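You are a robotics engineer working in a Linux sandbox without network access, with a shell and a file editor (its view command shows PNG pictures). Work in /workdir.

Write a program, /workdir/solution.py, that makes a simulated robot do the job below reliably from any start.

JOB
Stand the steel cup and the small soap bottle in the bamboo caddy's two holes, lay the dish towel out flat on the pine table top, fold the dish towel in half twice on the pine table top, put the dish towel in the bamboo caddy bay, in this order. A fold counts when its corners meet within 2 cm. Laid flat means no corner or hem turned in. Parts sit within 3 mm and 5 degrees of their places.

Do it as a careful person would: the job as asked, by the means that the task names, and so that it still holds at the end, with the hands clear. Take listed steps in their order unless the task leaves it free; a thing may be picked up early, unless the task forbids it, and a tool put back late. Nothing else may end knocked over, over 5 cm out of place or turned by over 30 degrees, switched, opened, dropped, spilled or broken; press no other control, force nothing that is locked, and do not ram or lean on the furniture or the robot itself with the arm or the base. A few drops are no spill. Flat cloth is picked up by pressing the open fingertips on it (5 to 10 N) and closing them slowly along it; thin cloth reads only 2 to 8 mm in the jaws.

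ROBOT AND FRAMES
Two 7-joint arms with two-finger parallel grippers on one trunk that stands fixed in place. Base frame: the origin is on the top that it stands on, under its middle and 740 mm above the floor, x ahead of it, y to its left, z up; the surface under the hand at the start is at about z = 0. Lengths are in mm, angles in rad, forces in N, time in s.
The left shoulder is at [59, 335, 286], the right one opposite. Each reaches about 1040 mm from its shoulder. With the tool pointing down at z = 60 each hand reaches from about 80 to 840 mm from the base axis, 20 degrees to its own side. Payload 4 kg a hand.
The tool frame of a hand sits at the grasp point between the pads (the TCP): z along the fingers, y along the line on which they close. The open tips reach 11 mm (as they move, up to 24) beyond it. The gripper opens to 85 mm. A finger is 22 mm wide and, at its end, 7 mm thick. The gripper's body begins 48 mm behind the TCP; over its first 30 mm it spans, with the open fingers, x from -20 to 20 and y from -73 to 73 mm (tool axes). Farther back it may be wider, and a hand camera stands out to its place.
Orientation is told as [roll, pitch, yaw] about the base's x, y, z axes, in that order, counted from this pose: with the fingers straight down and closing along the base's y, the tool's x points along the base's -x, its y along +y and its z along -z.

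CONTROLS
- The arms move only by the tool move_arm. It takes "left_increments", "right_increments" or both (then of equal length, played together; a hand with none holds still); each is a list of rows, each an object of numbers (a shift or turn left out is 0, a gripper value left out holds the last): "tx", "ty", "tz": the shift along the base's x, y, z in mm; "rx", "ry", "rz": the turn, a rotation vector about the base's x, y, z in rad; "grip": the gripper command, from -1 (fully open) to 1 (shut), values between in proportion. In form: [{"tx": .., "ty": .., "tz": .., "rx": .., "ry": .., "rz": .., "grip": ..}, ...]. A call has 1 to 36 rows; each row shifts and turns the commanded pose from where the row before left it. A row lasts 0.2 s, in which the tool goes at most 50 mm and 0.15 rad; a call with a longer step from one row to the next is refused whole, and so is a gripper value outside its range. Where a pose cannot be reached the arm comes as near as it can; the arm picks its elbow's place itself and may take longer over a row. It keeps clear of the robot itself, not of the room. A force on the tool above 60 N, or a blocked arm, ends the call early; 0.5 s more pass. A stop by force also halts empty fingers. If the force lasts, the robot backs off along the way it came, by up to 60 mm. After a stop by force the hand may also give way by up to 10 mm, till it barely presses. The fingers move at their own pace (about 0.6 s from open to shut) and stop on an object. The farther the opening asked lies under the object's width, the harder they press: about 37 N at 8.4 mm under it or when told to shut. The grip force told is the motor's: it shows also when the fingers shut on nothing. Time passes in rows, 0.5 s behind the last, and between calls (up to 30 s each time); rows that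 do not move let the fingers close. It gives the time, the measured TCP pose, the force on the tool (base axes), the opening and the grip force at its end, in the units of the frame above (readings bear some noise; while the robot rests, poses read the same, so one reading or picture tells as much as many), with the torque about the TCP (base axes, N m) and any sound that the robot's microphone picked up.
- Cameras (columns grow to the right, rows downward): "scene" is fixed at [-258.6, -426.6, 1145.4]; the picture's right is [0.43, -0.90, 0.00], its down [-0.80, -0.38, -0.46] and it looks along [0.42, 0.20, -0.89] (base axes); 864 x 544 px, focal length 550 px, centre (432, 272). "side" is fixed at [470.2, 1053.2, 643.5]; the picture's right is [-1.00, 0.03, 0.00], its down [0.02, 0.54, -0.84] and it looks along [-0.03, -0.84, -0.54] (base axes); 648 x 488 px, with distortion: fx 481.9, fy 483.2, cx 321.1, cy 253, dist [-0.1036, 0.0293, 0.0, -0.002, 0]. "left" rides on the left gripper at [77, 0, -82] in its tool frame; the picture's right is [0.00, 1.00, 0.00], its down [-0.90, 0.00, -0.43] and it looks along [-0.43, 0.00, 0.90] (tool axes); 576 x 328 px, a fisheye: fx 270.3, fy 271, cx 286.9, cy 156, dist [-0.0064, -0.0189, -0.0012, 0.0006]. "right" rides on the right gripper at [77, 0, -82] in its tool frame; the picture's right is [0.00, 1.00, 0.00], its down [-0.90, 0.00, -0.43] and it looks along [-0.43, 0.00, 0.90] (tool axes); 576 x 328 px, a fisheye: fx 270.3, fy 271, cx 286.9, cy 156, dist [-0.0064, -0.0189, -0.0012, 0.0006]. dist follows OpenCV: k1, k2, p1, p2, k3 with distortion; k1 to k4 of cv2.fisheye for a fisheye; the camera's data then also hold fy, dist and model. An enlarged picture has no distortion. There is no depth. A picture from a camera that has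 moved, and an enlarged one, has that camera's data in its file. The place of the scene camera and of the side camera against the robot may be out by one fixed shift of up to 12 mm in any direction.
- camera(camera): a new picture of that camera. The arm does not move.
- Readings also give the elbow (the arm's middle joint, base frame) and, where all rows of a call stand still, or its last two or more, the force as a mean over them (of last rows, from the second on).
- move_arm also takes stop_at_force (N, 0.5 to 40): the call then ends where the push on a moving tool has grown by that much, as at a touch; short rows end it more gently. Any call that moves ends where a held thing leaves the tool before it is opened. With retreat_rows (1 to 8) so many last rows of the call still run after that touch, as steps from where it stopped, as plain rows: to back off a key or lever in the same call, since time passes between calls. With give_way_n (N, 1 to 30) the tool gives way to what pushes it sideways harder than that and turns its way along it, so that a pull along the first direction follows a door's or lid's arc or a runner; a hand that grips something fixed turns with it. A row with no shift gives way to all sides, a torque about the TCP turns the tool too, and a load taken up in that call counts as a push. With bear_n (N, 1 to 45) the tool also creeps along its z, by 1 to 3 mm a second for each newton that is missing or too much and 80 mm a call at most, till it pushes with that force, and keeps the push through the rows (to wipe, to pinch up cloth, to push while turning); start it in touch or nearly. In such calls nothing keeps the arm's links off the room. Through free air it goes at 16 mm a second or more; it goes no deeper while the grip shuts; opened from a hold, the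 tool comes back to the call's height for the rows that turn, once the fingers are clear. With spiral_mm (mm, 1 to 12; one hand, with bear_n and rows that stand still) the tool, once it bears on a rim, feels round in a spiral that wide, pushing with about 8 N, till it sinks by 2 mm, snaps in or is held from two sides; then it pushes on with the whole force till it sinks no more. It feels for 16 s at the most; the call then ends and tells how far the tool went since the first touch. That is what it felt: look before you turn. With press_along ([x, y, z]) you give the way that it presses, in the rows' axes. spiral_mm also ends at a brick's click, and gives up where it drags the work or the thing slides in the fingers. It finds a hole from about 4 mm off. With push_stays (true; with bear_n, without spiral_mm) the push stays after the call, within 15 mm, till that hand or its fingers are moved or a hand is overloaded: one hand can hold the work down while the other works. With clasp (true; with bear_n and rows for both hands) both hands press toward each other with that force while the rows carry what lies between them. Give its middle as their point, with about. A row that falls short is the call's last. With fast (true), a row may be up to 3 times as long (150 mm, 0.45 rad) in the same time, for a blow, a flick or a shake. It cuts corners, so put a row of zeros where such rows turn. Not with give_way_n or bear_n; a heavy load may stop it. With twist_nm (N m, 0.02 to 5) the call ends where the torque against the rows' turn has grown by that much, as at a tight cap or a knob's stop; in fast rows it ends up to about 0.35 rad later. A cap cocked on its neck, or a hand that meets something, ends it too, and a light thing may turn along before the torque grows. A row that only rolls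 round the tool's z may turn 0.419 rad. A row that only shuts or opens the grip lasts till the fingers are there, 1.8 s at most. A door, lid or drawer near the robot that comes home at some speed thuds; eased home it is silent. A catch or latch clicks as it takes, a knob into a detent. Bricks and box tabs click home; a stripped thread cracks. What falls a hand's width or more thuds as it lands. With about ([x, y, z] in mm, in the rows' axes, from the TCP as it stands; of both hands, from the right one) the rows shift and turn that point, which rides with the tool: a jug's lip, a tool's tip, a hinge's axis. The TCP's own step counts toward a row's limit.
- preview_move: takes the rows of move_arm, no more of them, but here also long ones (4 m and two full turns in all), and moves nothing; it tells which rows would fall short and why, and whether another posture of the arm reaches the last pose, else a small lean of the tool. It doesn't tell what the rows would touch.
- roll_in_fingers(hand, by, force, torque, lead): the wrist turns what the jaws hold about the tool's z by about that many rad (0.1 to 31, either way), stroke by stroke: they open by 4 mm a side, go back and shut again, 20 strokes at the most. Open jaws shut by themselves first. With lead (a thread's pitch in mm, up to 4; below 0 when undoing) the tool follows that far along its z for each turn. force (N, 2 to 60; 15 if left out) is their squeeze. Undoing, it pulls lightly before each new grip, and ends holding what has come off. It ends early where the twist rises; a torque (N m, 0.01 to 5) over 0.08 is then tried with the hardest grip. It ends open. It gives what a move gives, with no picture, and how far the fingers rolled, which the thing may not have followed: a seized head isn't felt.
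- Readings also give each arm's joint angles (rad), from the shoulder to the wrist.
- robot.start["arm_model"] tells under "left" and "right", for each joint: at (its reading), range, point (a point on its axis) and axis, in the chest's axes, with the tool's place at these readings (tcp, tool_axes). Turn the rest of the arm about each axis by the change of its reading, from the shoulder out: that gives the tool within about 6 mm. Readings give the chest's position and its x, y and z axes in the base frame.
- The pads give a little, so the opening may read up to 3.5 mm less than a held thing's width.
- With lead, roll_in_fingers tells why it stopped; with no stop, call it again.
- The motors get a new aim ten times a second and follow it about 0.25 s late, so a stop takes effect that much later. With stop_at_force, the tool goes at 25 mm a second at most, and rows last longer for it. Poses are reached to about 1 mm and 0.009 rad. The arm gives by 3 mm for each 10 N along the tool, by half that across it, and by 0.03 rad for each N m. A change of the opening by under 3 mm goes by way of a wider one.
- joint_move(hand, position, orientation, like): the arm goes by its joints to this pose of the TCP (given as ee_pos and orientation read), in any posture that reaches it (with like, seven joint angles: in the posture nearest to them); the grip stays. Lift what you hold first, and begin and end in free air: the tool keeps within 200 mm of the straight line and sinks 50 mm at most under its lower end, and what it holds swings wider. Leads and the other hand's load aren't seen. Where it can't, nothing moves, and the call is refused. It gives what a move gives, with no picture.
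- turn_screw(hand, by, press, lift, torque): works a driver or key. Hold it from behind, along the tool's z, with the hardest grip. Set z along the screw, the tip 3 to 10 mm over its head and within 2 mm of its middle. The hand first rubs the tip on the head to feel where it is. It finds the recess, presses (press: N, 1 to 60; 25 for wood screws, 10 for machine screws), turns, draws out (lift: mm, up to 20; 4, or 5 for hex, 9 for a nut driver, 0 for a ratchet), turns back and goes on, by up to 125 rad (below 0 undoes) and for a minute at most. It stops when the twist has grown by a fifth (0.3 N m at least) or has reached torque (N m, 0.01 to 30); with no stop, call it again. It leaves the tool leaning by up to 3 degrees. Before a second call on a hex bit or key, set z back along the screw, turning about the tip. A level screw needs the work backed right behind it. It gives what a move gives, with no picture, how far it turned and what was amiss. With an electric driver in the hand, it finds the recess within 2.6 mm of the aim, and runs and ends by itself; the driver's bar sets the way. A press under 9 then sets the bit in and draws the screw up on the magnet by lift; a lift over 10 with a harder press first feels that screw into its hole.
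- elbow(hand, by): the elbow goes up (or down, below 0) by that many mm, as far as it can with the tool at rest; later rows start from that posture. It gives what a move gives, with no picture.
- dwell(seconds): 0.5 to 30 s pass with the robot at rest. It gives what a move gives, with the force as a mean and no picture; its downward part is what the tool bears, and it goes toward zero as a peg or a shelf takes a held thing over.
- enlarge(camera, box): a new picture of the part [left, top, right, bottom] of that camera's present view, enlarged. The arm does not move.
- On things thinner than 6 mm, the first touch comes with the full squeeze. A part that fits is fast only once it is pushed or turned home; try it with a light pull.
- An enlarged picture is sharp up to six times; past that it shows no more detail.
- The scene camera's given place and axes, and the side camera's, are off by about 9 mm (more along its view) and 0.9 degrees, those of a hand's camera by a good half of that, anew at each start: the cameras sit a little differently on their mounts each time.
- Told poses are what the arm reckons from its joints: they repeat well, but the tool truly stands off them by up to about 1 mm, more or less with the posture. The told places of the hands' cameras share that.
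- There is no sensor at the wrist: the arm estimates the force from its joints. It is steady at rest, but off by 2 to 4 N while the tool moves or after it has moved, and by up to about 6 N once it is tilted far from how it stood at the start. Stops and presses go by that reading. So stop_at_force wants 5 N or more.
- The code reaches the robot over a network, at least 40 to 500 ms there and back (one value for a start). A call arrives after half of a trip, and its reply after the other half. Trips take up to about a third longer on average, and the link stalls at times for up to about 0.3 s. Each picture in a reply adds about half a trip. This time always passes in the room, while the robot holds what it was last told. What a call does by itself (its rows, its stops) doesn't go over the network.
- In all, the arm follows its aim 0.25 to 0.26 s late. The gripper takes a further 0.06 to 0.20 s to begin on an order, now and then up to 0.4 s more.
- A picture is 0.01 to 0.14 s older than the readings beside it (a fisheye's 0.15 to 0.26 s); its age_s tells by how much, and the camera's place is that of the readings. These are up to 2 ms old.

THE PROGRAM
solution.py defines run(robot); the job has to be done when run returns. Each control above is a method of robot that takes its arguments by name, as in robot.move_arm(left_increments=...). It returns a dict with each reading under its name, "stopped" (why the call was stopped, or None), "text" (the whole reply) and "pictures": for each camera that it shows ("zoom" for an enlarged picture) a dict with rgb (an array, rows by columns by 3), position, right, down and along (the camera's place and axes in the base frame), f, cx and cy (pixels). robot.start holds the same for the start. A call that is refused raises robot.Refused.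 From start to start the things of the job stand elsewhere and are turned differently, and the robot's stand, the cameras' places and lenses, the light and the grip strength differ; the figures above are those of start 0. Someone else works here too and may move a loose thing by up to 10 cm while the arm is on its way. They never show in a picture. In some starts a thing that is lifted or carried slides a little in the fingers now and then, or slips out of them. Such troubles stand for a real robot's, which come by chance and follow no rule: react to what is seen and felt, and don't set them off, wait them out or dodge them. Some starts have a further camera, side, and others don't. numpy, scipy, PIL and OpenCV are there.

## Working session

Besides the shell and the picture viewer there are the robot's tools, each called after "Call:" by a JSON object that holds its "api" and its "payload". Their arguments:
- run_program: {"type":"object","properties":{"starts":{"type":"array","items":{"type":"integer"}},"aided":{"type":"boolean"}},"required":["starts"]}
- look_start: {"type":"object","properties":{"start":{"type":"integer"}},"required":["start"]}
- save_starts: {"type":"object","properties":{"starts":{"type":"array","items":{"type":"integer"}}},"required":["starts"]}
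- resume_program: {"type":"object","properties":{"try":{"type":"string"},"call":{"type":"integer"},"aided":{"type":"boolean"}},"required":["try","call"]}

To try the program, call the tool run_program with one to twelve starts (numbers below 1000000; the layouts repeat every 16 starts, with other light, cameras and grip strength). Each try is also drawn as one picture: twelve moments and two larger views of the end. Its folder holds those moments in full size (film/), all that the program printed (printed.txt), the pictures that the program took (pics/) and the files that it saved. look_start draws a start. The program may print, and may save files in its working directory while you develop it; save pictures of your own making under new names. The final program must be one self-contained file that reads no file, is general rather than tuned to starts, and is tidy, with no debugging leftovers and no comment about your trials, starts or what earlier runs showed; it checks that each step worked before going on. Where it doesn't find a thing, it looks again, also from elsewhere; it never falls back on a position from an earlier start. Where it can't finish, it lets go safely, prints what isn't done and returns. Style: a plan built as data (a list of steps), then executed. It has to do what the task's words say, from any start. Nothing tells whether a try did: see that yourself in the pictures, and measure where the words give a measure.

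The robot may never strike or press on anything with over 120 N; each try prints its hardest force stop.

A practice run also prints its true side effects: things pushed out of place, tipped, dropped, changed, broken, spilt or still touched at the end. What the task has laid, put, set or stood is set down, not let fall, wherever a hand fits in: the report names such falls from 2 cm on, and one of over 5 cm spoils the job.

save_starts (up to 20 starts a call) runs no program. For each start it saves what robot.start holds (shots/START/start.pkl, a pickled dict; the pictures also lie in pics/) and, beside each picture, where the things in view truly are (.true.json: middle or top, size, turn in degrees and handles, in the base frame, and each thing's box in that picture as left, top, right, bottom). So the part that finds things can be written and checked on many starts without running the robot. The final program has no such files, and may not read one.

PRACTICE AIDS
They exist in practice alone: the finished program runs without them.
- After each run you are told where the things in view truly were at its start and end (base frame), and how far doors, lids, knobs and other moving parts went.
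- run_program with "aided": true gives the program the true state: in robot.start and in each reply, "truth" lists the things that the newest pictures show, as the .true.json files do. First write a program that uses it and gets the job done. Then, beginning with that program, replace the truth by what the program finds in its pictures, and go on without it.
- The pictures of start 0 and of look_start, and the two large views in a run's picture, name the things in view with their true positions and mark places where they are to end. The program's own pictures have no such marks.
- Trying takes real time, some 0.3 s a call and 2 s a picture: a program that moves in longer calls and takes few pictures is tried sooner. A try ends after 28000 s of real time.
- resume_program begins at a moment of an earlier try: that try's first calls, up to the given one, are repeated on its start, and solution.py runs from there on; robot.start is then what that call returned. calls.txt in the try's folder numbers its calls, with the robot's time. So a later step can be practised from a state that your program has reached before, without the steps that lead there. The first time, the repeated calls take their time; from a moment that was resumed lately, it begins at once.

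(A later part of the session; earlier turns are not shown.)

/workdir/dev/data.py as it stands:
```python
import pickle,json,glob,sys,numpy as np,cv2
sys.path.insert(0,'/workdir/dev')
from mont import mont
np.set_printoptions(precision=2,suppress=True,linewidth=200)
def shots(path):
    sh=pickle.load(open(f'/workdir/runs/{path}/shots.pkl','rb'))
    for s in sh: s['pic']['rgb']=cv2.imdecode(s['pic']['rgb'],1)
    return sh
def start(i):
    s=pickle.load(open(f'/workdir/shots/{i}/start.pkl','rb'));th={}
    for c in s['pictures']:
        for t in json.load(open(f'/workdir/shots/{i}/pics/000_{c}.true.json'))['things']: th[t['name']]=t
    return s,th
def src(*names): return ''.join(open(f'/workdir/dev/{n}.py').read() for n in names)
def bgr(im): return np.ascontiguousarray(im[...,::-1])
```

```bash
cd /workdir; for s in 128 129 130 131 132 133 134 136 138 139 142 143; do echo "--- $s $(head -1 runs/029_start$s/notes.txt)"; [ $s -gt 131 ] && grep -E "== fold|== stow[345]|box|slid|carry|heights|iron|END" runs/029_start$s/notes.txt | cut -c1-200; done
```

```text
--- 128 {'f1': 'S', 'f2': 'S', 'inset1': 20, 'inset2': 73, 'bite2': (42, 50, 3, 1)}
--- 129 {'f1': 'S', 'f2': 'S', 'inset1': 40, 'inset2': 90, 'bite2': (40, 48, 2, 0.3)}
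--- 130 {'f1': 'C', 'f2': 'S', 'inset1': 20, 'inset2': 73, 'bite2': (40, 48, 2, 0.3)}
--- 131 {'f1': 'S', 'f2': 'C', 'inset1': 40, 'inset2': 73, 'bite2': (42, 50, 3, 1)}
--- 132 {'f1': 'C', 'f2': 'C', 'inset1': 40, 'inset2': 90, 'bite2': (42, 50, 3, 1)}
slid -2
== fold1 call 167 406 344 332 4|343 336 2|307 -80 1|310 -76 6 o 0.52 top 12 s 5 418 7 409
   box [424. 149.] PAIRS 5 7 ALL 418
slid 4 lean -0.3
== fold2 call 185 438 313 -74 13|333 -44 8|307 -77 1|308 -73 5 o 0.26 top 32 s 36 43 6 9
   box [210. 151.] PAIRS 36 6 ALL 43
carry Bite(depth=40, gap=48, step=5, follow=1) 40 0.0
== stow3 call 206 482 380 -16 16|368 1 4|406 147 2|369 -21 1 o 0.24 top 35 s 24 151 172 19
   box [206. 153.] PAIRS 24 172 ALL 172
carry Bite(depth=40, gap=48, step=5, follow=0.6) 40 0.0
== stow4 call 223 513 381 -16 7|367 0 5|408 151 2|370 -21 1 o 0.24 top 39 s 21 156 176 13
   box [212. 151.] PAIRS 21 176 ALL 176
carry Bite(depth=40, gap=48, step=5, follow=0.6) 40 0.0
END the right arm would touch something near [ 438. -281.   70.]
--- 133 {'f1': 'S', 'f2': 'S', 'inset1': 40, 'inset2': 90, 'bite2': (42, 50, 3, 1)}
iron30 183 623 208 7|327 204 0|328 -208 8|618 -202 1 o 1.0 top 9 s 296 412 290 410
== ironed call 75 187 623 208 7|329 204 11|328 -208 8|618 -202 1 o 1.0 top 11 s 294 412 290 410
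   box [421. 298.] PAIRS 294 290 ALL 510
slid 12
== fold1 call 122 293 506 211 7|493 227 1|542 -181 1|504 -188 1 o 0.5 top 27 s 21 411 39 399
   box [432. 150.] PAIRS 21 39 ALL 415
slid -52 1.0 453
== fold2 call 147 344 521 -182 13|397 -196 1|417 -43 3|486 -151 6 o 0.28 top 42 s 125 154 128 47
   box [206. 198.] PAIRS 125 128 ALL 174
heights [(np.float64(-0.5), np.float64(3.3)), (np.float64(-0.5), np.float64(8.5)), (np.float64(1.9), np.float64(3.3)), (np.float64(1.7), np.float64(10.6))]
carry Bite(depth=48, gap=56, step=7, follow=0.6) 60 0.0
== stow3 call 179 398 537 -154 1|488 -29 1|444 -8 5|518 -132 16 o 0.23 top 41 s 134 49 145 33
   box [195. 176.] PAIRS 134 145 ALL 173
carry Bite(depth=48, gap=56, step=5, follow=1) 40 0.3
== stow4 call 199 442 349 -129 2|319 -30 1|391 36 4|382 -115 2 o 0.2 top 54 s 103 98 151 36
   box [223. 154.] PAIRS 103 151 ALL 170
carry Bite(depth=48, gap=56, step=7, follow=1) 40 0.0
== stow5 call 217 486 542 -467 30|470 -409 7|376 -466 11|528 -439 18 o 0.2 top 58 s 95 110 155 34
   box [209. 198.] PAIRS 95 155 ALL 167
--- 134 {'f1': 'S', 'f2': 'C', 'inset1': 40, 'inset2': 90, 'bite2': (40, 48, 2, 0.3)}
iron12 197 613 246 5|319 240 3|323 -171 4|615 -171 10 o 1.0 top 10 s 294 411 292 417
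== ironed call 83 201 613 246 5|326 232 22|323 -171 4|615 -171 10 o 1.0 top 22 s 288 403 292 417
   box [417. 296.] PAIRS 288 292 ALL 508
slid 76
== fold1 call 130 305 567 226 15|583 214 1|580 -187 8|570 -182 12 o 0.52 top 18 s 24 401 12 408
   box [432. 149.] PAIRS 24 12 ALL 413
slid 11 lean -0.3
END the left hand would fall short
--- 136 {'f1': 'C', 'f2': 'S', 'inset1': 20, 'inset2': 90, 'bite2': (40, 48, 2, 0.3)}
slid 0
== fold1 call 95 252 270 230 6|277 239 10|276 -172 1|281 -175 2 o 0.52 top 21 s 12 411 6 405
   box [430. 153.] PAIRS 12 6 ALL 414
slid -61 1.0 369
== fold2 call 113 300 298 -173 12|378 -187 1|299 -118 13|313 -144 3 o 0.21 top 38 s 82 106 31 34
   box [212. 143.] PAIRS 82 31 ALL 106
heights [(np.float64(-0.5), np.float64(4.5)), (np.float64(-0.5), np.float64(10.4)), (np.float64(3.3), np.float64(3.7)), (np.float64(2.9), np.float64(9.5))]
carry Bite(depth=40, gap=48, step=7, follow=1) 60 0.3
== stow3 call 146 366 375 -95 17|417 -25 5|403 66 1|387 42 1 o 0.16 top 61 s 83 92 29 138
   box [189. 151.] PAIRS 83 29 ALL 164
carry Bite(depth=40, gap=48, step=9, follow=1) 40 0.3
== stow4 call 164 406 364 -127 13|418 -16 18|402 67 1|384 45 1 o 0.19 top 65 s 124 86 28 174
   box [229. 169.] PAIRS 124 28 ALL 198
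carry Bite(depth=48, gap=56, step=5, follow=0.6) 40 0.3
== stow5 call 183 459 327 -250 19|359 -346 9|536 -337 11|497 -282 7 o 0.24 top 56 s 102 177 68 173
   box [243. 166.] PAIRS 102 68 ALL 227
--- 138 {'f1': 'S', 'f2': 'S', 'inset1': 20, 'inset2': 73, 'bite2': (42, 50, 3, 1)}
END not flat
--- 139 {'f1': 'S', 'f2': 'C', 'inset1': 20, 'inset2': 73, 'bite2': (40, 48, 2, 0.3)}
END stopped in row 2 (left hand): the arm was blocked (upper arm on something outside); the commanded pose is now the measured one
--- 142 {'f1': 'C', 'f2': 'S', 'inset1': 20, 'inset2': 73, 'bite2': (42, 50, 3, 1)}
END not flat
--- 143 {'f1': 'S', 'f2': 'C', 'inset1': 40, 'inset2': 90, 'bite2': (40, 48, 2, 0.3)}
iron12 185 619 233 1|328 232 11|322 -176 0|617 -176 6 o 1.0 top 11 s 291 408 295 409
== ironed call 80 191 619 233 1|328 232 11|324 -176 11|617 -176 6 o 0.99 top 11 s 291 408 293 409
   box [414. 300.] PAIRS 291 293 ALL 504
slid 52
== fold1 call 128 306 550 225 8|556 225 1|557 -183 1|556 -172 18 o 0.52 top 19 s 9 408 20 397
   box [426. 152.] PAIRS 9 20 ALL 408
slid 12 lean -0.3
== fold2 call 145 341 567 -169 8|564 -159 19|553 -171 1|555 -164 4 o 0.27 top 32 s 15 24 8 14
   box [216. 165.] PAIRS 15 8 ALL 24
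heights [(np.float64(-0.4), np.float64(4.2)), (np.float64(-0.5), np.float64(9.4)), (np.float64(3.2), np.float64(4.0)), (np.float64(3.0), np.float64(9.2))]
carry Bite(depth=40, gap=48, step=7, follow=1) 60 0.3
== stow3 call 178 400 521 -119 11|516 -118 11|530 22 3|507 -105 1 o 0.26 top 26 s 5 141 129 22
   box [213. 164.] PAIRS 5 129 ALL 142
carry Bite(depth=40, gap=48, step=7, follow=1) 40 0.3
== stow4 call 195 439 514 -86 3|517 -93 6|527 21 5|504 -101 5 o 0.22 top 40 s 8 114 124 18
   box [198. 165.] PAIRS 8 124 ALL 124
carry Bite(depth=40, gap=48, step=5, follow=0.6) 40 0.3
== stow5 call 212 481 534 -270 19|522 -268 16|465 -224 8|464 -202 1 o 0.28 top 58 s 13 72 23 99
   box [289. 180.] PAIRS 13 23 ALL 99
```

```bash
cd /workdir; cat dev/p7_towel.py
```

```text
# ---------------------------------------------------------------- holding cloth

CORNER_INSET, RISE, LAYER = 14.0, 70.0, 2.0
SWEEP_GAP, SWEEP_LENGTH = 48.0, 62.0


def tips_at(xy, z, R, gap=0.0):
    """The pose that has the fingertips over a point, with their lowest edge at the height z."""
    tilt = 8 * abs(R[2, 0]) + (gap / 2 + 5) * abs(R[2, 1])
    return Pose(at(xy, z + tilt) - tip_reach(gap) * R[:, 2], R, gap)


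def levelled(R):
    """The upright frame nearest to this one."""
    axis = np.cross(R[:, 2], -UP)
    return turn(unit(axis) * np.arccos(np.clip(-R[2, 2], -1, 1))) @ R


def with_rise(poses):
    return [*poses, poses[-1].shifted(RISE * UP, FULL_GAP)]


def sweeping(xy, z, R, way, lean):
    """Poses in which the hinder one of the open fingers strokes a hem that was turned back out again."""
    return [tips_at(xy, z, R, SWEEP_GAP), tips_at(xy + SWEEP_LENGTH * way, z, tipped(R, way, lean), SWEEP_GAP)]


@dataclass(frozen=True)
class Bite:
    """How far inside an edge the inner finger comes down, and how wide the fingers stand.

    The outer finger stands lower by `step`; the hand follows it by the share `follow` of its closing.
    """
    depth: float
    gap: float
    step: float = 0.0
    follow: float = 0.0


HEM_BITE, MIDDLE_BITE = Bite(42, 48), Bite(20, 40)


@dataclass
class Pinch:
    """A hold across an edge or a line of the cloth."""
    hand: str
    edge: np.ndarray
    inward: np.ndarray
    heading: float
    lean: float
    bite: Bite

    def middle(self, gap=0.0):
        bite = self.bite
        return self.edge + (bite.depth - bite.gap / 2 + bite.follow * (bite.gap - gap) / 2) * self.inward

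    def closing(self, gap, z=0.0):
        R = tipped(grip_frame(self.heading, self.lean), self.inward, self.bite.step / (max(gap, 14) + 7))
        return tips_at(self.middle(gap), z, R, gap)

    def approach(self):
        down = self.closing(self.bite.gap)
        return [down.shifted(-95 * down.R[:, 2], FULL_GAP), down.shifted(18 * UP, down.gap), down]

    def turned(self, inward):
        """The upright frame in which the held cloth runs from the fingers in this direction."""
        return grip_frame(self.heading + wrap(bearing(inward) - bearing(self.inward)))


def pinches(hand, edge, inward, bite=HEM_BITE):
    """The ways of pinching an edge at a point, the squarest first."""
    for skew, lean in ((0, 0), (0, 0.25), (0, -0.25), (0, 0.5), (0, -0.5), (0.35, 0.3), (-0.35, 0.3),
                       (0.35, -0.3), (-0.35, -0.3), (0.35, 0.55), (-0.35, 0.55)):
        angle = bearing(inward) + skew
        for heading in sorted(wrap(angle + np.array([-0.5, 0.5]) * np.pi), key=lambda h: abs(h - 0.3 * SIDES[hand])):
            yield Pinch(hand, edge, toward(angle), heading, lean, bite)


class ClothHands:
    """Looks at the towel, pinches it and lets it go."""

    def __init__(self, site):
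        self.site, self.body, self.eyes = site, site.body, site.eyes
        self.spot, self.cloth = None, None

    @property
    def home(self):
        """The middle of the near hem of the towel where it is laid out."""
        beside_caddy = self.site.caddy.place(CADDY_HALF * [[1, 1], [1, -1], [-1, 1], [-1, -1]])[:, 1].max()
        return np.array([min(self.body.room.back - TOWEL_WIDTH - 80, 320.0), max(beside_caddy + TOWEL_LENGTH / 2 + 60, 0.0)])

    def park(self, hand, farther=0.0):
        """Takes a hand out of the way, to its own side."""
        body, here, middle = self.body, self.body.pose(hand), self.home[1] + SIDES[hand] * farther
        if SIDES[hand] * (here.p[1] - middle) > 290 and here.p[2] > 150:
            return
        headings = sorted(HEADINGS, key=lambda h: abs(wrap(h - bearing(here.R[:, 0]))))
        if not body.go_to_any(hand, (Pose(np.array([x, middle + SIDES[hand] * y, 180.0]),
                                          tipped(grip_frame(heading), AHEAD, 0.2), FULL_GAP)
                                     for heading, y, x in product(headings, (310, 360), (460, 400, 520)))):
            raise Trouble(f"the {hand} hand finds no place to wait")

    def rough_spots(self):
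        """Places at which to look for the towel, the likeliest first."""
        room = self.body.room
        if self.spot is not None:
            yield self.spot
        cloth = Cloth([View(self.body.robot.camera(camera="scene")["pictures"]["scene"])], room)
        if cloth.area > 1500:
            yield cloth.middle()
        for behind, beside in product((280, 480), (950, 650, 350)):
            yield np.array([room.back - behind, room.right + beside])

    def survey(self, height=410.0):
        """Looks at the towel from above, from more places if it does not show whole."""
        for spot in self.rough_spots():
            hand, views = "left" if spot[1] > self.home[1] - 170 else "right", []
            self.park(other_hand(hand))
            for _ in range(4):
                views.append(self.eyes.look(hand, spot, height))
                cloth = Cloth(views, self.body.room)
                hidden = cloth.cut_off() if cloth.area > 3000 else []
                if len(hidden) < 4:
                    break
                spot = hidden[np.argmax(np.linalg.norm(hidden - spot, axis=1))]
                spot = spot + 90 * unit(cloth.middle() - spot)
            if cloth.area > 3000:
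                self.spot, self.cloth = cloth.middle(), cloth
                return cloth
        raise Trouble("the towel is not in sight")

    def holds(self, hand):
        return 0.6 < self.body.gap(hand) < 25

    def check_holds(self, hands):
        if not all(self.holds(hand) for hand in hands):
            raise Trouble("the towel is not in the fingers")

    def tips(self, hand):
        here = self.body.pose(hand)
        return here.p + tip_reach(self.body.gap(hand)) * here.R[:, 2]

    def plan(self, hand, ways):
        """Of the ways (pinch, poses after it, ...), the first with room for the arm; None if there is none."""
        plan = self.body.choose(hand, ((way[0].approach(), with_rise(way[1]), way) for way in ways), enough=12)
        return plan and plan[2]

    def touch(self, hand, down):
        """Lowers the fingertips onto the table or the cloth."""
        self.body.move({hand: [down.shifted(18 * UP, down.gap)]}, stride=30)
        if not self.body.move({hand: [down.shifted(-8 * UP)]}, stride=5, stop_at_force=6):
            raise Trouble("the fingertips met no table")

    def set_on(self, pinch, later, *_, stripes=False):
        """Sets the open fingers on the place of a pinch after a close look at it; gives how far off it lay."""
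        body, hand = self.body, pinch.hand
        body.reach(hand, pinch.approach(), with_rise(later))
        shift = self.cloth.shift_to(Cloth([self.eyes.picture(hand)], body.room), pinch.edge, stripes=stripes)
        note("take", hand, pinch.edge.round(), round(pinch.heading, 1), pinch.lean, shift)
        if shift is None:
            shift = np.zeros(2)
        pinch.edge = pinch.edge + shift
        self.touch(hand, pinch.approach()[-1])
        return shift

    def close(self, *held):
        """Closes the fingers slowly while they bear on the cloth, and lifts them a little."""
        rows = {}
        for pinch in held:
            poses = [pinch.closing(gap) for gap in np.linspace(pinch.bite.gap, 0, 10)]
            rows[pinch.hand] = [{"tx": 0.0}] + [{**row_between(a, b), "tz": 0.0} for a, b in zip(poses, poses[1:])]
        self.body.play(rows, bear_n=V.get('press', 7), press_along=[0, 0, -1])
        self.body.play({hand: [{"tz": 6.0}, {"tz": 6.0}, {"tx": 0.0}] for hand in rows})
        note("gap", [self.body.gap(hand) for hand in rows])
        self.check_holds(rows)

    def release(self, hands, curled=(), way=None, z=LAYER):
        """Opens the fingers and rises; the hands in `curled` first stroke the held edge out along `way`, at the height z."""
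        body, places = self.body, {hand: self.tips(hand)[:2] for hand in hands}
        body.play({hand: [{"grip": grip_for(gap)} for gap in np.linspace(0, SWEEP_GAP, 5)[1:]] for hand in hands})
        if curled:
            body.move_somehow([{hand: [with_rise(sweeping(places[hand], z, body.pose(hand).R, way, lean))
                                       for lean in (0.45, 0.3, 0.15, 0.0)] for hand in curled}], 2, stride=8)
        self.rise(hands)

    def rise(self, hands):
        body = self.body
        body.move({hand: [body.pose(hand).shifted(35 * UP), body.pose(hand).shifted(RISE * UP, FULL_GAP)]
                   for hand in hands}, stride=25)

    def let_go(self):
        """Sets down whatever the hands still hold, and lifts them clear."""
        body = self.body
        holding = [hand for hand in HANDS if self.holds(hand)]
        if any(self.tips(hand)[2] > 30 for hand in holding):
            def lowered(hand, ahead):
                xy, R = self.tips(hand)[:2], body.pose(hand).R
                if ahead:
                    xy = self.home + [ahead, xy[1] - self.home[1] if len(holding) > 1 else SIDES[hand] * 150]
                return [[tips_at(xy, 8, frame)] for frame in (levelled(R), R)]

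            body.move_somehow(({hand: lowered(hand, ahead) for hand in holding} for ahead in (80, 170, 0)), stride=25)
        for hand in sorted(HANDS, key=lambda hand: -body.pose(hand).p[2]):
            here = body.pose(hand)
            if body.gap(hand) < FULL_GAP - 5 or here.p[2] < 80:
                tops = [here.at_height(max(here.p[2], z)).shifted(at(aside * unit(self.home + [140, 0] - here.p[:2]), 0))
                        for aside, z in product((0, 60), (110, 170))]
                body.move_somehow([{hand: [[Pose(here.p, here.R, gap)] * 3 + [top, Pose(top.p, top.R, FULL_GAP)]
                                           for gap, top in product((max(body.gap(hand), 45), 15), tops)]}])


# ---------------------------------------------------------------- spreading the towel

HANG_HEIGHT, TAUT = TOWEL_WIDTH + 15, 196.0


def hem_point(cloth, corner):
    """The point of the long hem at which a corner is held: as near to it as the cloth is wide enough."""
    first = CORNER_INSET + 1.5 * np.clip(corner.blunt - 5, 0, 12)
    for inset in np.arange(first, 50, 6):
        line = corner.p + inset * corner.long + np.arange(-30, 75, 1.5)[:, None] * corner.short
        covered = np.flatnonzero(cloth.grid.read(cloth.cover, line) > 0.5)
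        if len(covered) * 1.5 > HEM_BITE.depth + 5:
            return line[covered[0]]
    return corner.p + 30 * corner.long


def turns_over(hand, corner):
    """Whether the towel is turned over when this hand lays it out by this corner."""
    return SIDES[hand] * (across(corner.long) @ corner.short) < 0


def faults(sides):
    """The corners of an open towel that do not lie flat."""
    found = []
    for side, end in product(range(2), repeat=2):
        corner, across_it, along_it = sides[side][end], sides[1 - side][end], sides[side][1 - end]
        narrow = dist(corner.p, across_it.p) < TOWEL_WIDTH - 12 and corner.score < across_it.score + 0.15
        short = dist(corner.p, along_it.p) < TOWEL_LENGTH - 14
        if narrow or short or corner.blunt > 7 or corner.score < 0.4:
            found.append(corner)
    return found


class Spreader:
    """Lays the towel out flat."""

    def __init__(self, hands):
        self.hands, self.body = hands, hands.body

    def liking(self, hem):
        """The merit of a hem for laying the towel out; some chance in it keeps a vain try from being repeated."""
        merit, ends = hem
        return merit - 0.4 * sum(turns_over(*pair) for pair in zip(HANDS, ends)) + 0.5 * self.body.random.random()

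    def pull(self, cloth):
        """Draws a tip at the side of a heap across the table, which opens the heap."""
        hands, middle, home, outline = self.hands, cloth.middle(), self.hands.home, cloth.outline()
        side = "right" if middle[1] > home[1] + 60 else "left"
        way = unit(home + [160, 380 if side == "left" else -200] - middle)
        goal = middle + min(V['pull'], (middle[1] - home[1] + 200) / abs(way[1]) if side == "right" else np.inf) * way
        length = unit(np.subtract(*max(combinations(outline[::12], 2), key=lambda ends: dist(*ends))))
        aside = unit(2 * np.copysign(1, across(length) @ way) * across(length) + way)
        tips = sorted(cloth.tips(), key=lambda tip: -tip.p @ aside - 60 * tip.score)
        holds = [(hem_point(cloth, tip), tip.short) for tip in tips if (tip.p - middle) @ aside > 15]
        holds.insert(min(len(holds), 1), (outline[np.argmax(outline @ aside)], -aside))
        holds.append((outline[np.argmax(outline @ way)], -way))

        def plans(hand, hold):
            for pinch in pinches(hand, *hold):
                frame = pinch.turned(pinch.inward - way)
                yield pinch, [pinch.closing(0, 40), tips_at((pinch.middle() + goal) / 2, V['pullz'], frame),
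                              tips_at(goal - 40 * way, 40, frame), tips_at(goal, 8, frame)]

        for hold, hand in product(holds, (side, other_hand(side))):
            hands.park(other_hand(hand), 170 * (side == "right"))
            plan = hands.plan(hand, plans(hand, hold))
            if plan:
                break
        else:
            raise Trouble("no side of the towel is in reach")
        note("pull", hand, goal.round())
        hands.set_on(*plan)
        hands.close(plan[0])
        self.body.move({hand: plan[1]}, stride=25)
        hands.release([hand])
        hands.spot = goal - 200 * way

    def laying(self, hand, heading, half, leans):
        """Poses that hang the towel before the wall, draw it toward the robot onto the table and sweep its hem out."""
        end, y = self.hands.home + [HEM_BITE.depth, SIDES[hand] * half]
        far, (high, low, last) = min(end + TOWEL_WIDTH + 60, self.body.room.back - 32), leans
        marks = ((far - 30, HANG_HEIGHT + 10, high), (far, HANG_HEIGHT - 20, high), (end + 50, 25, low + 0.2), (end, 8, low))
        poses = [tips_at((x, y), z, tipped(grip_frame(heading), AHEAD, angle)) for x, z, angle in marks]
        return poses + sweeping(np.array([end, y]), LAYER, poses[-1].R, -AHEAD, last)

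    def doubling(self, hand, heading, half, leans, slid=0.0):
        """Poses that hang the towel, draw its lower half onto the table toward the robot and lay the upper half back over it."""
        fold, y = self.hands.home + [V['foldx'], SIDES[hand] * half]
        far, (high, low, last), rest = min(fold + 260, self.body.room.back - 32), leans, TOWEL_WIDTH / 2 - HEM_BITE.depth
        end = fold + TOWEL_WIDTH / 2 - 30 + slid
        marks = ((far - 30, HANG_HEIGHT + 10, high), (far, HANG_HEIGHT - 20, high), (fold + 20, rest + 16, low + 0.2), (fold - 10, rest + 10, low + 0.1),
                 (fold + 0.55 * rest, 0.72 * rest, last + 0.1), (end - 14, 28, last), (end, 8 + LAYER, last))
        return [tips_at((x, y), z, tipped(grip_frame(heading), AHEAD, angle)) for x, z, angle in marks]

    def lifting(self, hand, heading, half, over):
        """The pose in which the hanging towel leaves the table over this place."""
        return tips_at(over + [0, SIDES[hand] * half], HANG_HEIGHT, tipped(grip_frame(heading), AHEAD, 0.9))

    def plan_hang(self, hand, corner, half, over, landing, bite):
        """A pinch at a corner, the poses after it and the heading at which to hold the hem; None if out of reach."""
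        def plans():
            for pinch in pinches(hand, hem_point(self.hands.cloth, corner), corner.short, bite):
                heading = -SIDES[hand] * np.pi / 2 * np.sign(toward(pinch.heading) @ corner.long)
                for leans in ((1.05, 0.0, 0.0), (1.05, -0.15, 0.2)):
                    yield pinch, [pinch.closing(0, 50), self.lifting(hand, heading, half, over),
                                  *landing(hand, heading, 191, leans)], heading

        return self.hands.plan(hand, plans())

    def hang(self, ends, landing, bite=HEM_BITE):
        """Lifts the towel by two tips and draws the hem between them taut.

        Gives the headings of the hands and half their distance, or None if the tips are out of reach.
        """
        hands, body, cloth = self.hands, self.body, self.hands.cloth
        if ends[0].p[1] - ends[1].p[1] < 150:
            return None
        hands.park("left")
        half = min(dist(*(hem_point(cloth, corner) for corner in ends)) / 2 - 15, 170)
        at_wall = np.array([body.room.back - 70, hands.home[1]])
        trailing = np.minimum(2 * cloth.middle() - (ends[0].p + ends[1].p) / 2, [at_wall[0], np.inf])
        for share in (0.9, 0.6, 0.3, 0.0):
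            over = at_wall + share * (trailing - at_wall)
            plans = {hand: self.plan_hang(hand, corner, half, over, landing, bite) for hand, corner in zip(HANDS, ends)}
            if all(plans.values()):
                break
        else:
            return None
        hands.set_on(*plans["left"])
        plans["right"] = self.plan_hang("right", ends[1], half, over, landing, bite)
        if not plans["right"]:
            hands.rise(["left"])
            return None
        hands.set_on(*plans["right"])
        hands.close(*(plan[0] for plan in plans.values()))
        headings = {hand: plan[2] for hand, plan in plans.items()}
        for lifts in (2, 1):
            ways = {hand: [[*plans[hand][1][:lifts], *way] for way in self.landings(landing, hand, headings[hand], half)]
                    for hand in HANDS}
            if body.try_moves(ways, lifts + 1, stride=30):
                break
        else:
            raise Trouble("the arms have no room to lift the towel")
        body.move({hand: [body.pose(hand).shifted([0, SIDES[hand] * (TAUT - half), 0])] for hand in HANDS},
                  stride=4, stop_at_force=5.5)
        half = (hands.tips("left")[1] - hands.tips("right")[1]) / 2
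        note("taut", round(2 * half))
        hands.check_holds(HANDS)
        return headings, half - 3

    @staticmethod
    def landings(landing, hand, heading, half, **more):
        for low, last, high in product((0.0, -0.15, -0.3), (0.0, 0.2), (1.05, 0.85, 1.2)):
            yield with_rise(landing(hand, heading, half, (high, low, last), **more))

    def land(self, held, landing, first, count, **more):
        headings, half = held
        ways = {hand: (way[first:] for way in self.landings(landing, hand, headings[hand], half, **more)) for hand in HANDS}
        if not self.body.try_moves(ways, count, stride=20):
            raise Trouble("the arms have no room to lay the towel down")

    def lay(self, ends, bite=HEM_BITE):
        """Lays the towel out by two tips; False if they are out of reach."""
        hands, curled = self.hands, [hand for hand, corner in zip(HANDS, ends) if turns_over(hand, corner)]
        note("lay", curled)
        held = self.hang(ends, self.laying, bite)
        if held:
            self.land(held, self.laying, 1, 3)
            hands.release(HANDS, curled, -AHEAD, 2.5)
            hands.spot = hands.home + [TOWEL_WIDTH / 2, 0]
        return bool(held)
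```

```bash
cd /workdir; cat tmp/raw.py; cat tmp/ov.py; cat dev/devlib.py dev/xlib.py
```

```text
import sys; sys.path.insert(0,'/workdir/dev')
from data import *
# raw.py cols size run[:tags] ...
cols,size=map(int,sys.argv[1:3]); ims=[]
for a in sys.argv[3:]:
    r,_,tags=a.partition(':'); r=r.replace('.','_start')
    for k,s in enumerate(shots(r)):
        if tags and s['tag'] not in tags.split(',') and str(k) not in tags.split(','): continue
        im=bgr(s['pic']['rgb']); im=cv2.resize(im,(size,int(size*im.shape[0]/im.shape[1])),interpolation=cv2.INTER_AREA); cv2.putText(im,f"{r.replace('_start','.')} {k} {s['tag']}",(4,16),0,.5,(255,255,0),1); ims.append(im)
mont(ims,'/workdir/tmp/a.png',cols,size); print(len(ims))
exec(open('/workdir/tmp/views.py').read())
# ov.py cols size half run[:tags] : rectified survey pictures round the true centre, with true corners
cols,size,half=map(int,sys.argv[1:4]); ims=[]
for a in sys.argv[4:]:
    r,_,tags=a.partition(':'); r=r.replace('.','_start'); sh=shots(r); vs={int(n.split()[1]):(v,w) for n,v,w in towel_views([r])}
    last=None
    for k,s in enumerate(sh):
        t=s['tag']; ok=(t in tags.split(',') or str(k) in tags.split(',') or t.replace('spread','s') in tags.split(',')) if tags else t[:4] in('spre','fold','stow')
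        if not ok or k not in vs: continue
        v,w=vs[k]; c=np.array(w['own_corners']); mid=(np.minimum(c[:,:2].min(0),w['centre'][:2])+np.maximum(c[:,:2].max(0),w['centre'][:2]))/2 if w['lies_open']>.4 else np.array(w['centre'][:2]); G=Grid(mid-half,mid+half,2*half/size)
        acc=np.zeros(G.xy.shape[:2]+(3,),np.float32); wt=np.zeros(G.xy.shape[:2]+(1,),np.float32)
        for j in range(k,k-3,-1):
            if j not in vs or np.abs(np.array(vs[j][1]['own_corners'])-c).max()>2 or vs[j][0].position[2]<250: break
            u=vs[j][0]; f=(u.read(u.free(),G.level(2))[...,None]>.99)*(wt==0); acc+=f*u.read(u.rgb,G.level(2)); wt+=f
        if not wt.any(): acc=v.read(v.rgb,G.level(2))
        im=np.clip(bgr(acc[::-1,::-1])*1.2,0,255).astype(np.uint8)[:size,:size].copy()
        P=lambda p:tuple((size-1-(np.asarray(p)[:2]-G.low)/G.step)[::-1].round().astype(int).tolist())
        for i,p in enumerate(c): cv2.circle(im,P(p),2,(255,0,0),-1); cv2.putText(im,str(i),P(p[:2]+[4,-4]),0,.5,(255,0,0),1)
        cv2.putText(im,f"{r.replace('_start','.')} {k} {t} {w['lies_open']}",(4,14),0,.45,(255,255,0),1); ims.append(im)
mont(ims,'/workdir/tmp/a.png',cols,size); print(len(ims))
import pickle, time
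SQ=[124,0,452,328]
class Dev:
    """wraps robot: keeps truth and logs"""
    def __init__(s,robot):
        s.r=robot; s.start=robot.start; s.Refused=robot.Refused; s.th={}; s.shots=[]; s.log=[]; s.tag=''; s.t=0; s.last=robot.start
        s.note(robot.start)
    def note(s,res):
        for t in res.get('truth') or []: s.th[t['name']]=t
    def __getattr__(s,name):
        f=getattr(s.r,name)
        def g(**kw):
            res=f(**kw); s.note(res)
            if 'time_s' in res: s.t=res['time_s']; s.last=res
            s.log.append(dict(name=name,kw=kw,tag=s.tag,state={a:b for a,b in res.items() if a not in('pictures','arm_model')}))
            if name in('camera','enlarge'):
                for k,p in res['pictures'].items():
                    q=dict(p); q['rgb']=cv2.imencode('.png',np.ascontiguousarray(p['rgb']))[1]
                    s.shots.append(dict(tag=s.tag,cam=kw['camera'],kind=name,pic=q,truth=res.get('truth'),t=s.t,
                        state={a:b for a,b in s.last.items() if a not in('pictures','text','truth','arm_model')}))
            return res
        return g
    def save(s):
        pickle.dump(s.shots,open('shots.pkl','wb')); pickle.dump(s.log,open('log.pkl','wb'))
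def say(b,tag,hands=HANDS):
    r=b.state
    print(tag,'t',r['time_s'],(r['stopped'] or '')[:60],*[f"| {h[0]} {r[h+'_ee_pos']} F{r[h+'_wrist_force']} g{r[h+'_finger_gap']} q{np.round(r[h+'_joint angles'],1).tolist()}" for h in hands],flush=True)

def note(*a):
    with open('notes.txt','a') as f: print(*a,file=f)
class X:
    def __init__(s,robot):
        s.d=d=Dev(robot); s.b=b=Body(d)
        if 'pine table top' not in d.th or 'bamboo caddy' not in d.th or 'dish towel' not in d.th: d.camera(camera='scene'); d.shots.clear()
        s.T=T=np.array(d.th['pine table top']['top']); b.room=Room(T[0]+390,T[1]-610)
        s.C=T[:2]+[60,-320]; b.room.put('caddy',s.C,40,(168,103)); s.Y=max(T[1]+30,0); s.off={}
    def W(s): return s.d.th['dish towel']
    def own(s): return np.array(s.W()['own_corners'])
    def show(s,tag):
        w=s.W(); c=s.own(); note(tag,int(s.d.t),'|'.join(' '.join(map(str,p)) for p in c.astype(int)),'o',w['lies_open'],'top',int(w['top_z']),'s',*np.linalg.norm(c-np.roll(c,-1,0),axis=1).round().astype(int).tolist())
    def look(s,h,xy,z,tag,headings=(0,0.5,-0.5,1,-1,1.5,-1.5),quiet=False):
        plans=[([Pose(at(xy,z)-grip_frame(hd,l)@[77,0,-82],grip_frame(hd,l),85)],()) for l in (0.44,0.2) for hd in headings]
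        p=s.b.choose(h,plans)
        if p is None: raise Trouble('no look')
        s.b.reach(h,p[0]); s.b.move({h:p[0]},rest=1); s.d.tag=tag
        v=View(s.d.enlarge(camera=h,box=SQ)['pictures']['zoom'],gap=s.b.gap(h))
        if s.off.get(h) is None: s.off[h]=mount_offset(v)
        v.mount(s.off[h] if s.off[h] is not None else np.zeros(6))
        if not quiet: s.show(tag)
        return v
    def snap(s,tag,p=None,cam='scene',r=110):
        d=s.d; d.tag=tag
        if cam=='scene':
            pic=dict(rgb=np.zeros((2,2,3)),f=550,cx=432,cy=272,position=[-258.6,-426.6,1145.4],right=[.43,-.9,0],down=[-.8,-.38,-.46],along=[.42,.2,-.89])
            u=View(pic).pixels(np.array(s.W()['centre'] if p is None else p,float))
            u=np.clip(u,[r,r],[864-r,544-r]); d.enlarge(camera='scene',box=[int(u[0]-r),int(u[1]-r),int(u[0]+r),int(u[1]+r)])
        else: d.camera(camera=cam)
        s.show(tag)
    def pinch_plans(s,h,p,headings,later,gap=40,leans=(0,0.25,-0.25,0.5)):
        for lean in leans:
            for hd in headings:
                R=grip_frame(hd,lean); tip=R@[-np.sign(lean)*8,0,23]
                for lt in later(hd):
                    yield ([Pose(at(p,80)-tip,R,gap),Pose(at(p,0)-tip,R)],[Pose(at(p,60)-tip,R,0)]+lt,hd,lean)
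    def pinch(s,h,plan,gap=40,force=7,say=True):
        b=s.b; path,later=plan[:2]; b.reach(h,path,later); low=path[1]
        b.move({h:[low.shifted([0,0,16])]}); b.move({h:[low.shifted([0,0,-8])]},stride=5,stop_at_force=6)
        b.play({h:[{'grip':grip_for(x)} for x in np.linspace(gap-4,0,8)]+[{'grip':1}]*2},bear_n=force,press_along=[0,0,-1])
        if say: print('pinch',h,np.round(plan[2:],2).tolist(),b.pose(h).p.tolist(),'gap',b.gap(h),flush=True)

def closeup(x,h,P,tag,heads,elev=1.0,far=170,half=45):
    """camera looks at P from the elevation elev, travelling along one of the headings"""
    b=x.b; P=np.array(P,float)
    def poses():
        for hd in heads:
            ray=at(toward(hd)*np.cos(elev),-np.sin(elev)); R=grip_frame(hd,CAMERA_TILT-0.25+np.pi/2-elev)
            yield Pose(P-far*ray-R@CAMERA_PLACE,R,85)
    if not b.go_to_any(h,poses()): note('no closeup',tag); return
    po=b.pose(h); loc=CAMERA_AXES@(po.R.T@(P-po.p)-CAMERA_PLACE); u=np.array([287,156])+270*loc[:2]/loc[2]; r=270*half/far
    x.d.tag=tag; x.d.enlarge(camera=h,box=[int(u[0]-r),max(int(u[1]-r),0),int(u[0]+r),max(int(u[1]-r),0)+int(2*r)]); x.show(tag); x.d.tag='w'
def side(x,P,tag,half=50,cam='side'):
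    d=x.d
    if cam not in x.off: d.tag='cam'; x.off[cam]=View(d.camera(camera=cam)['pictures'][cam]); d.shots.pop()
    v=x.off[cam]; P=np.array(P() if callable(P) else P,float); u=v.pixels(P); r=v.focal[0]*half/dist(P,v.position)
    d.tag=tag; d.enlarge(camera=cam,box=[int(u[0]-r),int(u[1]-r),int(u[0]-r)+int(2*r),int(u[1]-r)+int(2*r)]); x.show(tag); d.tag='w'
def press_plan(t,h,P,heading,gap=0.,moves=()):
    def ps():
        for lean in (0,0.25,0.5,-0.25):
            for hd in sorted(wrap(heading+np.array([0,np.pi])),key=abs):
                dn=tips_at(P,0,grip_frame(hd,lean),gap); yield [dn.shifted(90*UP,gap),dn],[dn.shifted(at(m,0)) for m in moves]
    pl=t.body.choose(h,ps(),10)
    if pl is None: raise Trouble('no press plan')
    t.body.reach(h,*pl); return pl[0][1]
def touch(b,h,dn):
    b.move({h:[dn.shifted(16*UP,dn.gap)]},stride=30); b.move({h:[dn.shifted(-8*UP)]},stride=5,stop_at_force=6)
def drag(b,h,moves,force,step=6,spin=0):
    rows=[{'tx':0}]*2
    for m in moves:
        n=max(int(np.linalg.norm(m[:2])/step),int(abs(m[2])/.12) if len(m)>2 else 0,1); rows+=[{'tx':m[0]/n,'ty':m[1]/n,'rz':(m[2] if len(m)>2 else 0)/n}]*n
    return b.play({h:rows},bear_n=force,press_along=[0,0,-1])
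def far_near(x):
    c=x.own()[:,:2]; far,near=((1,2),(0,3)) if c[1,0]+c[2,0]>c[0,0]+c[3,0] else ((0,3),(1,2))
    if c[far[0],1]<c[far[1],1]: far,near=far[::-1],near[::-1]
    return far,near
def hand_pics(x,tag,box=(187,40,387,240)):
    x.d.tag=tag
    for h in HANDS: x.d.enlarge(camera=h,box=list(box))
    x.show(tag); x.d.tag='w'
```

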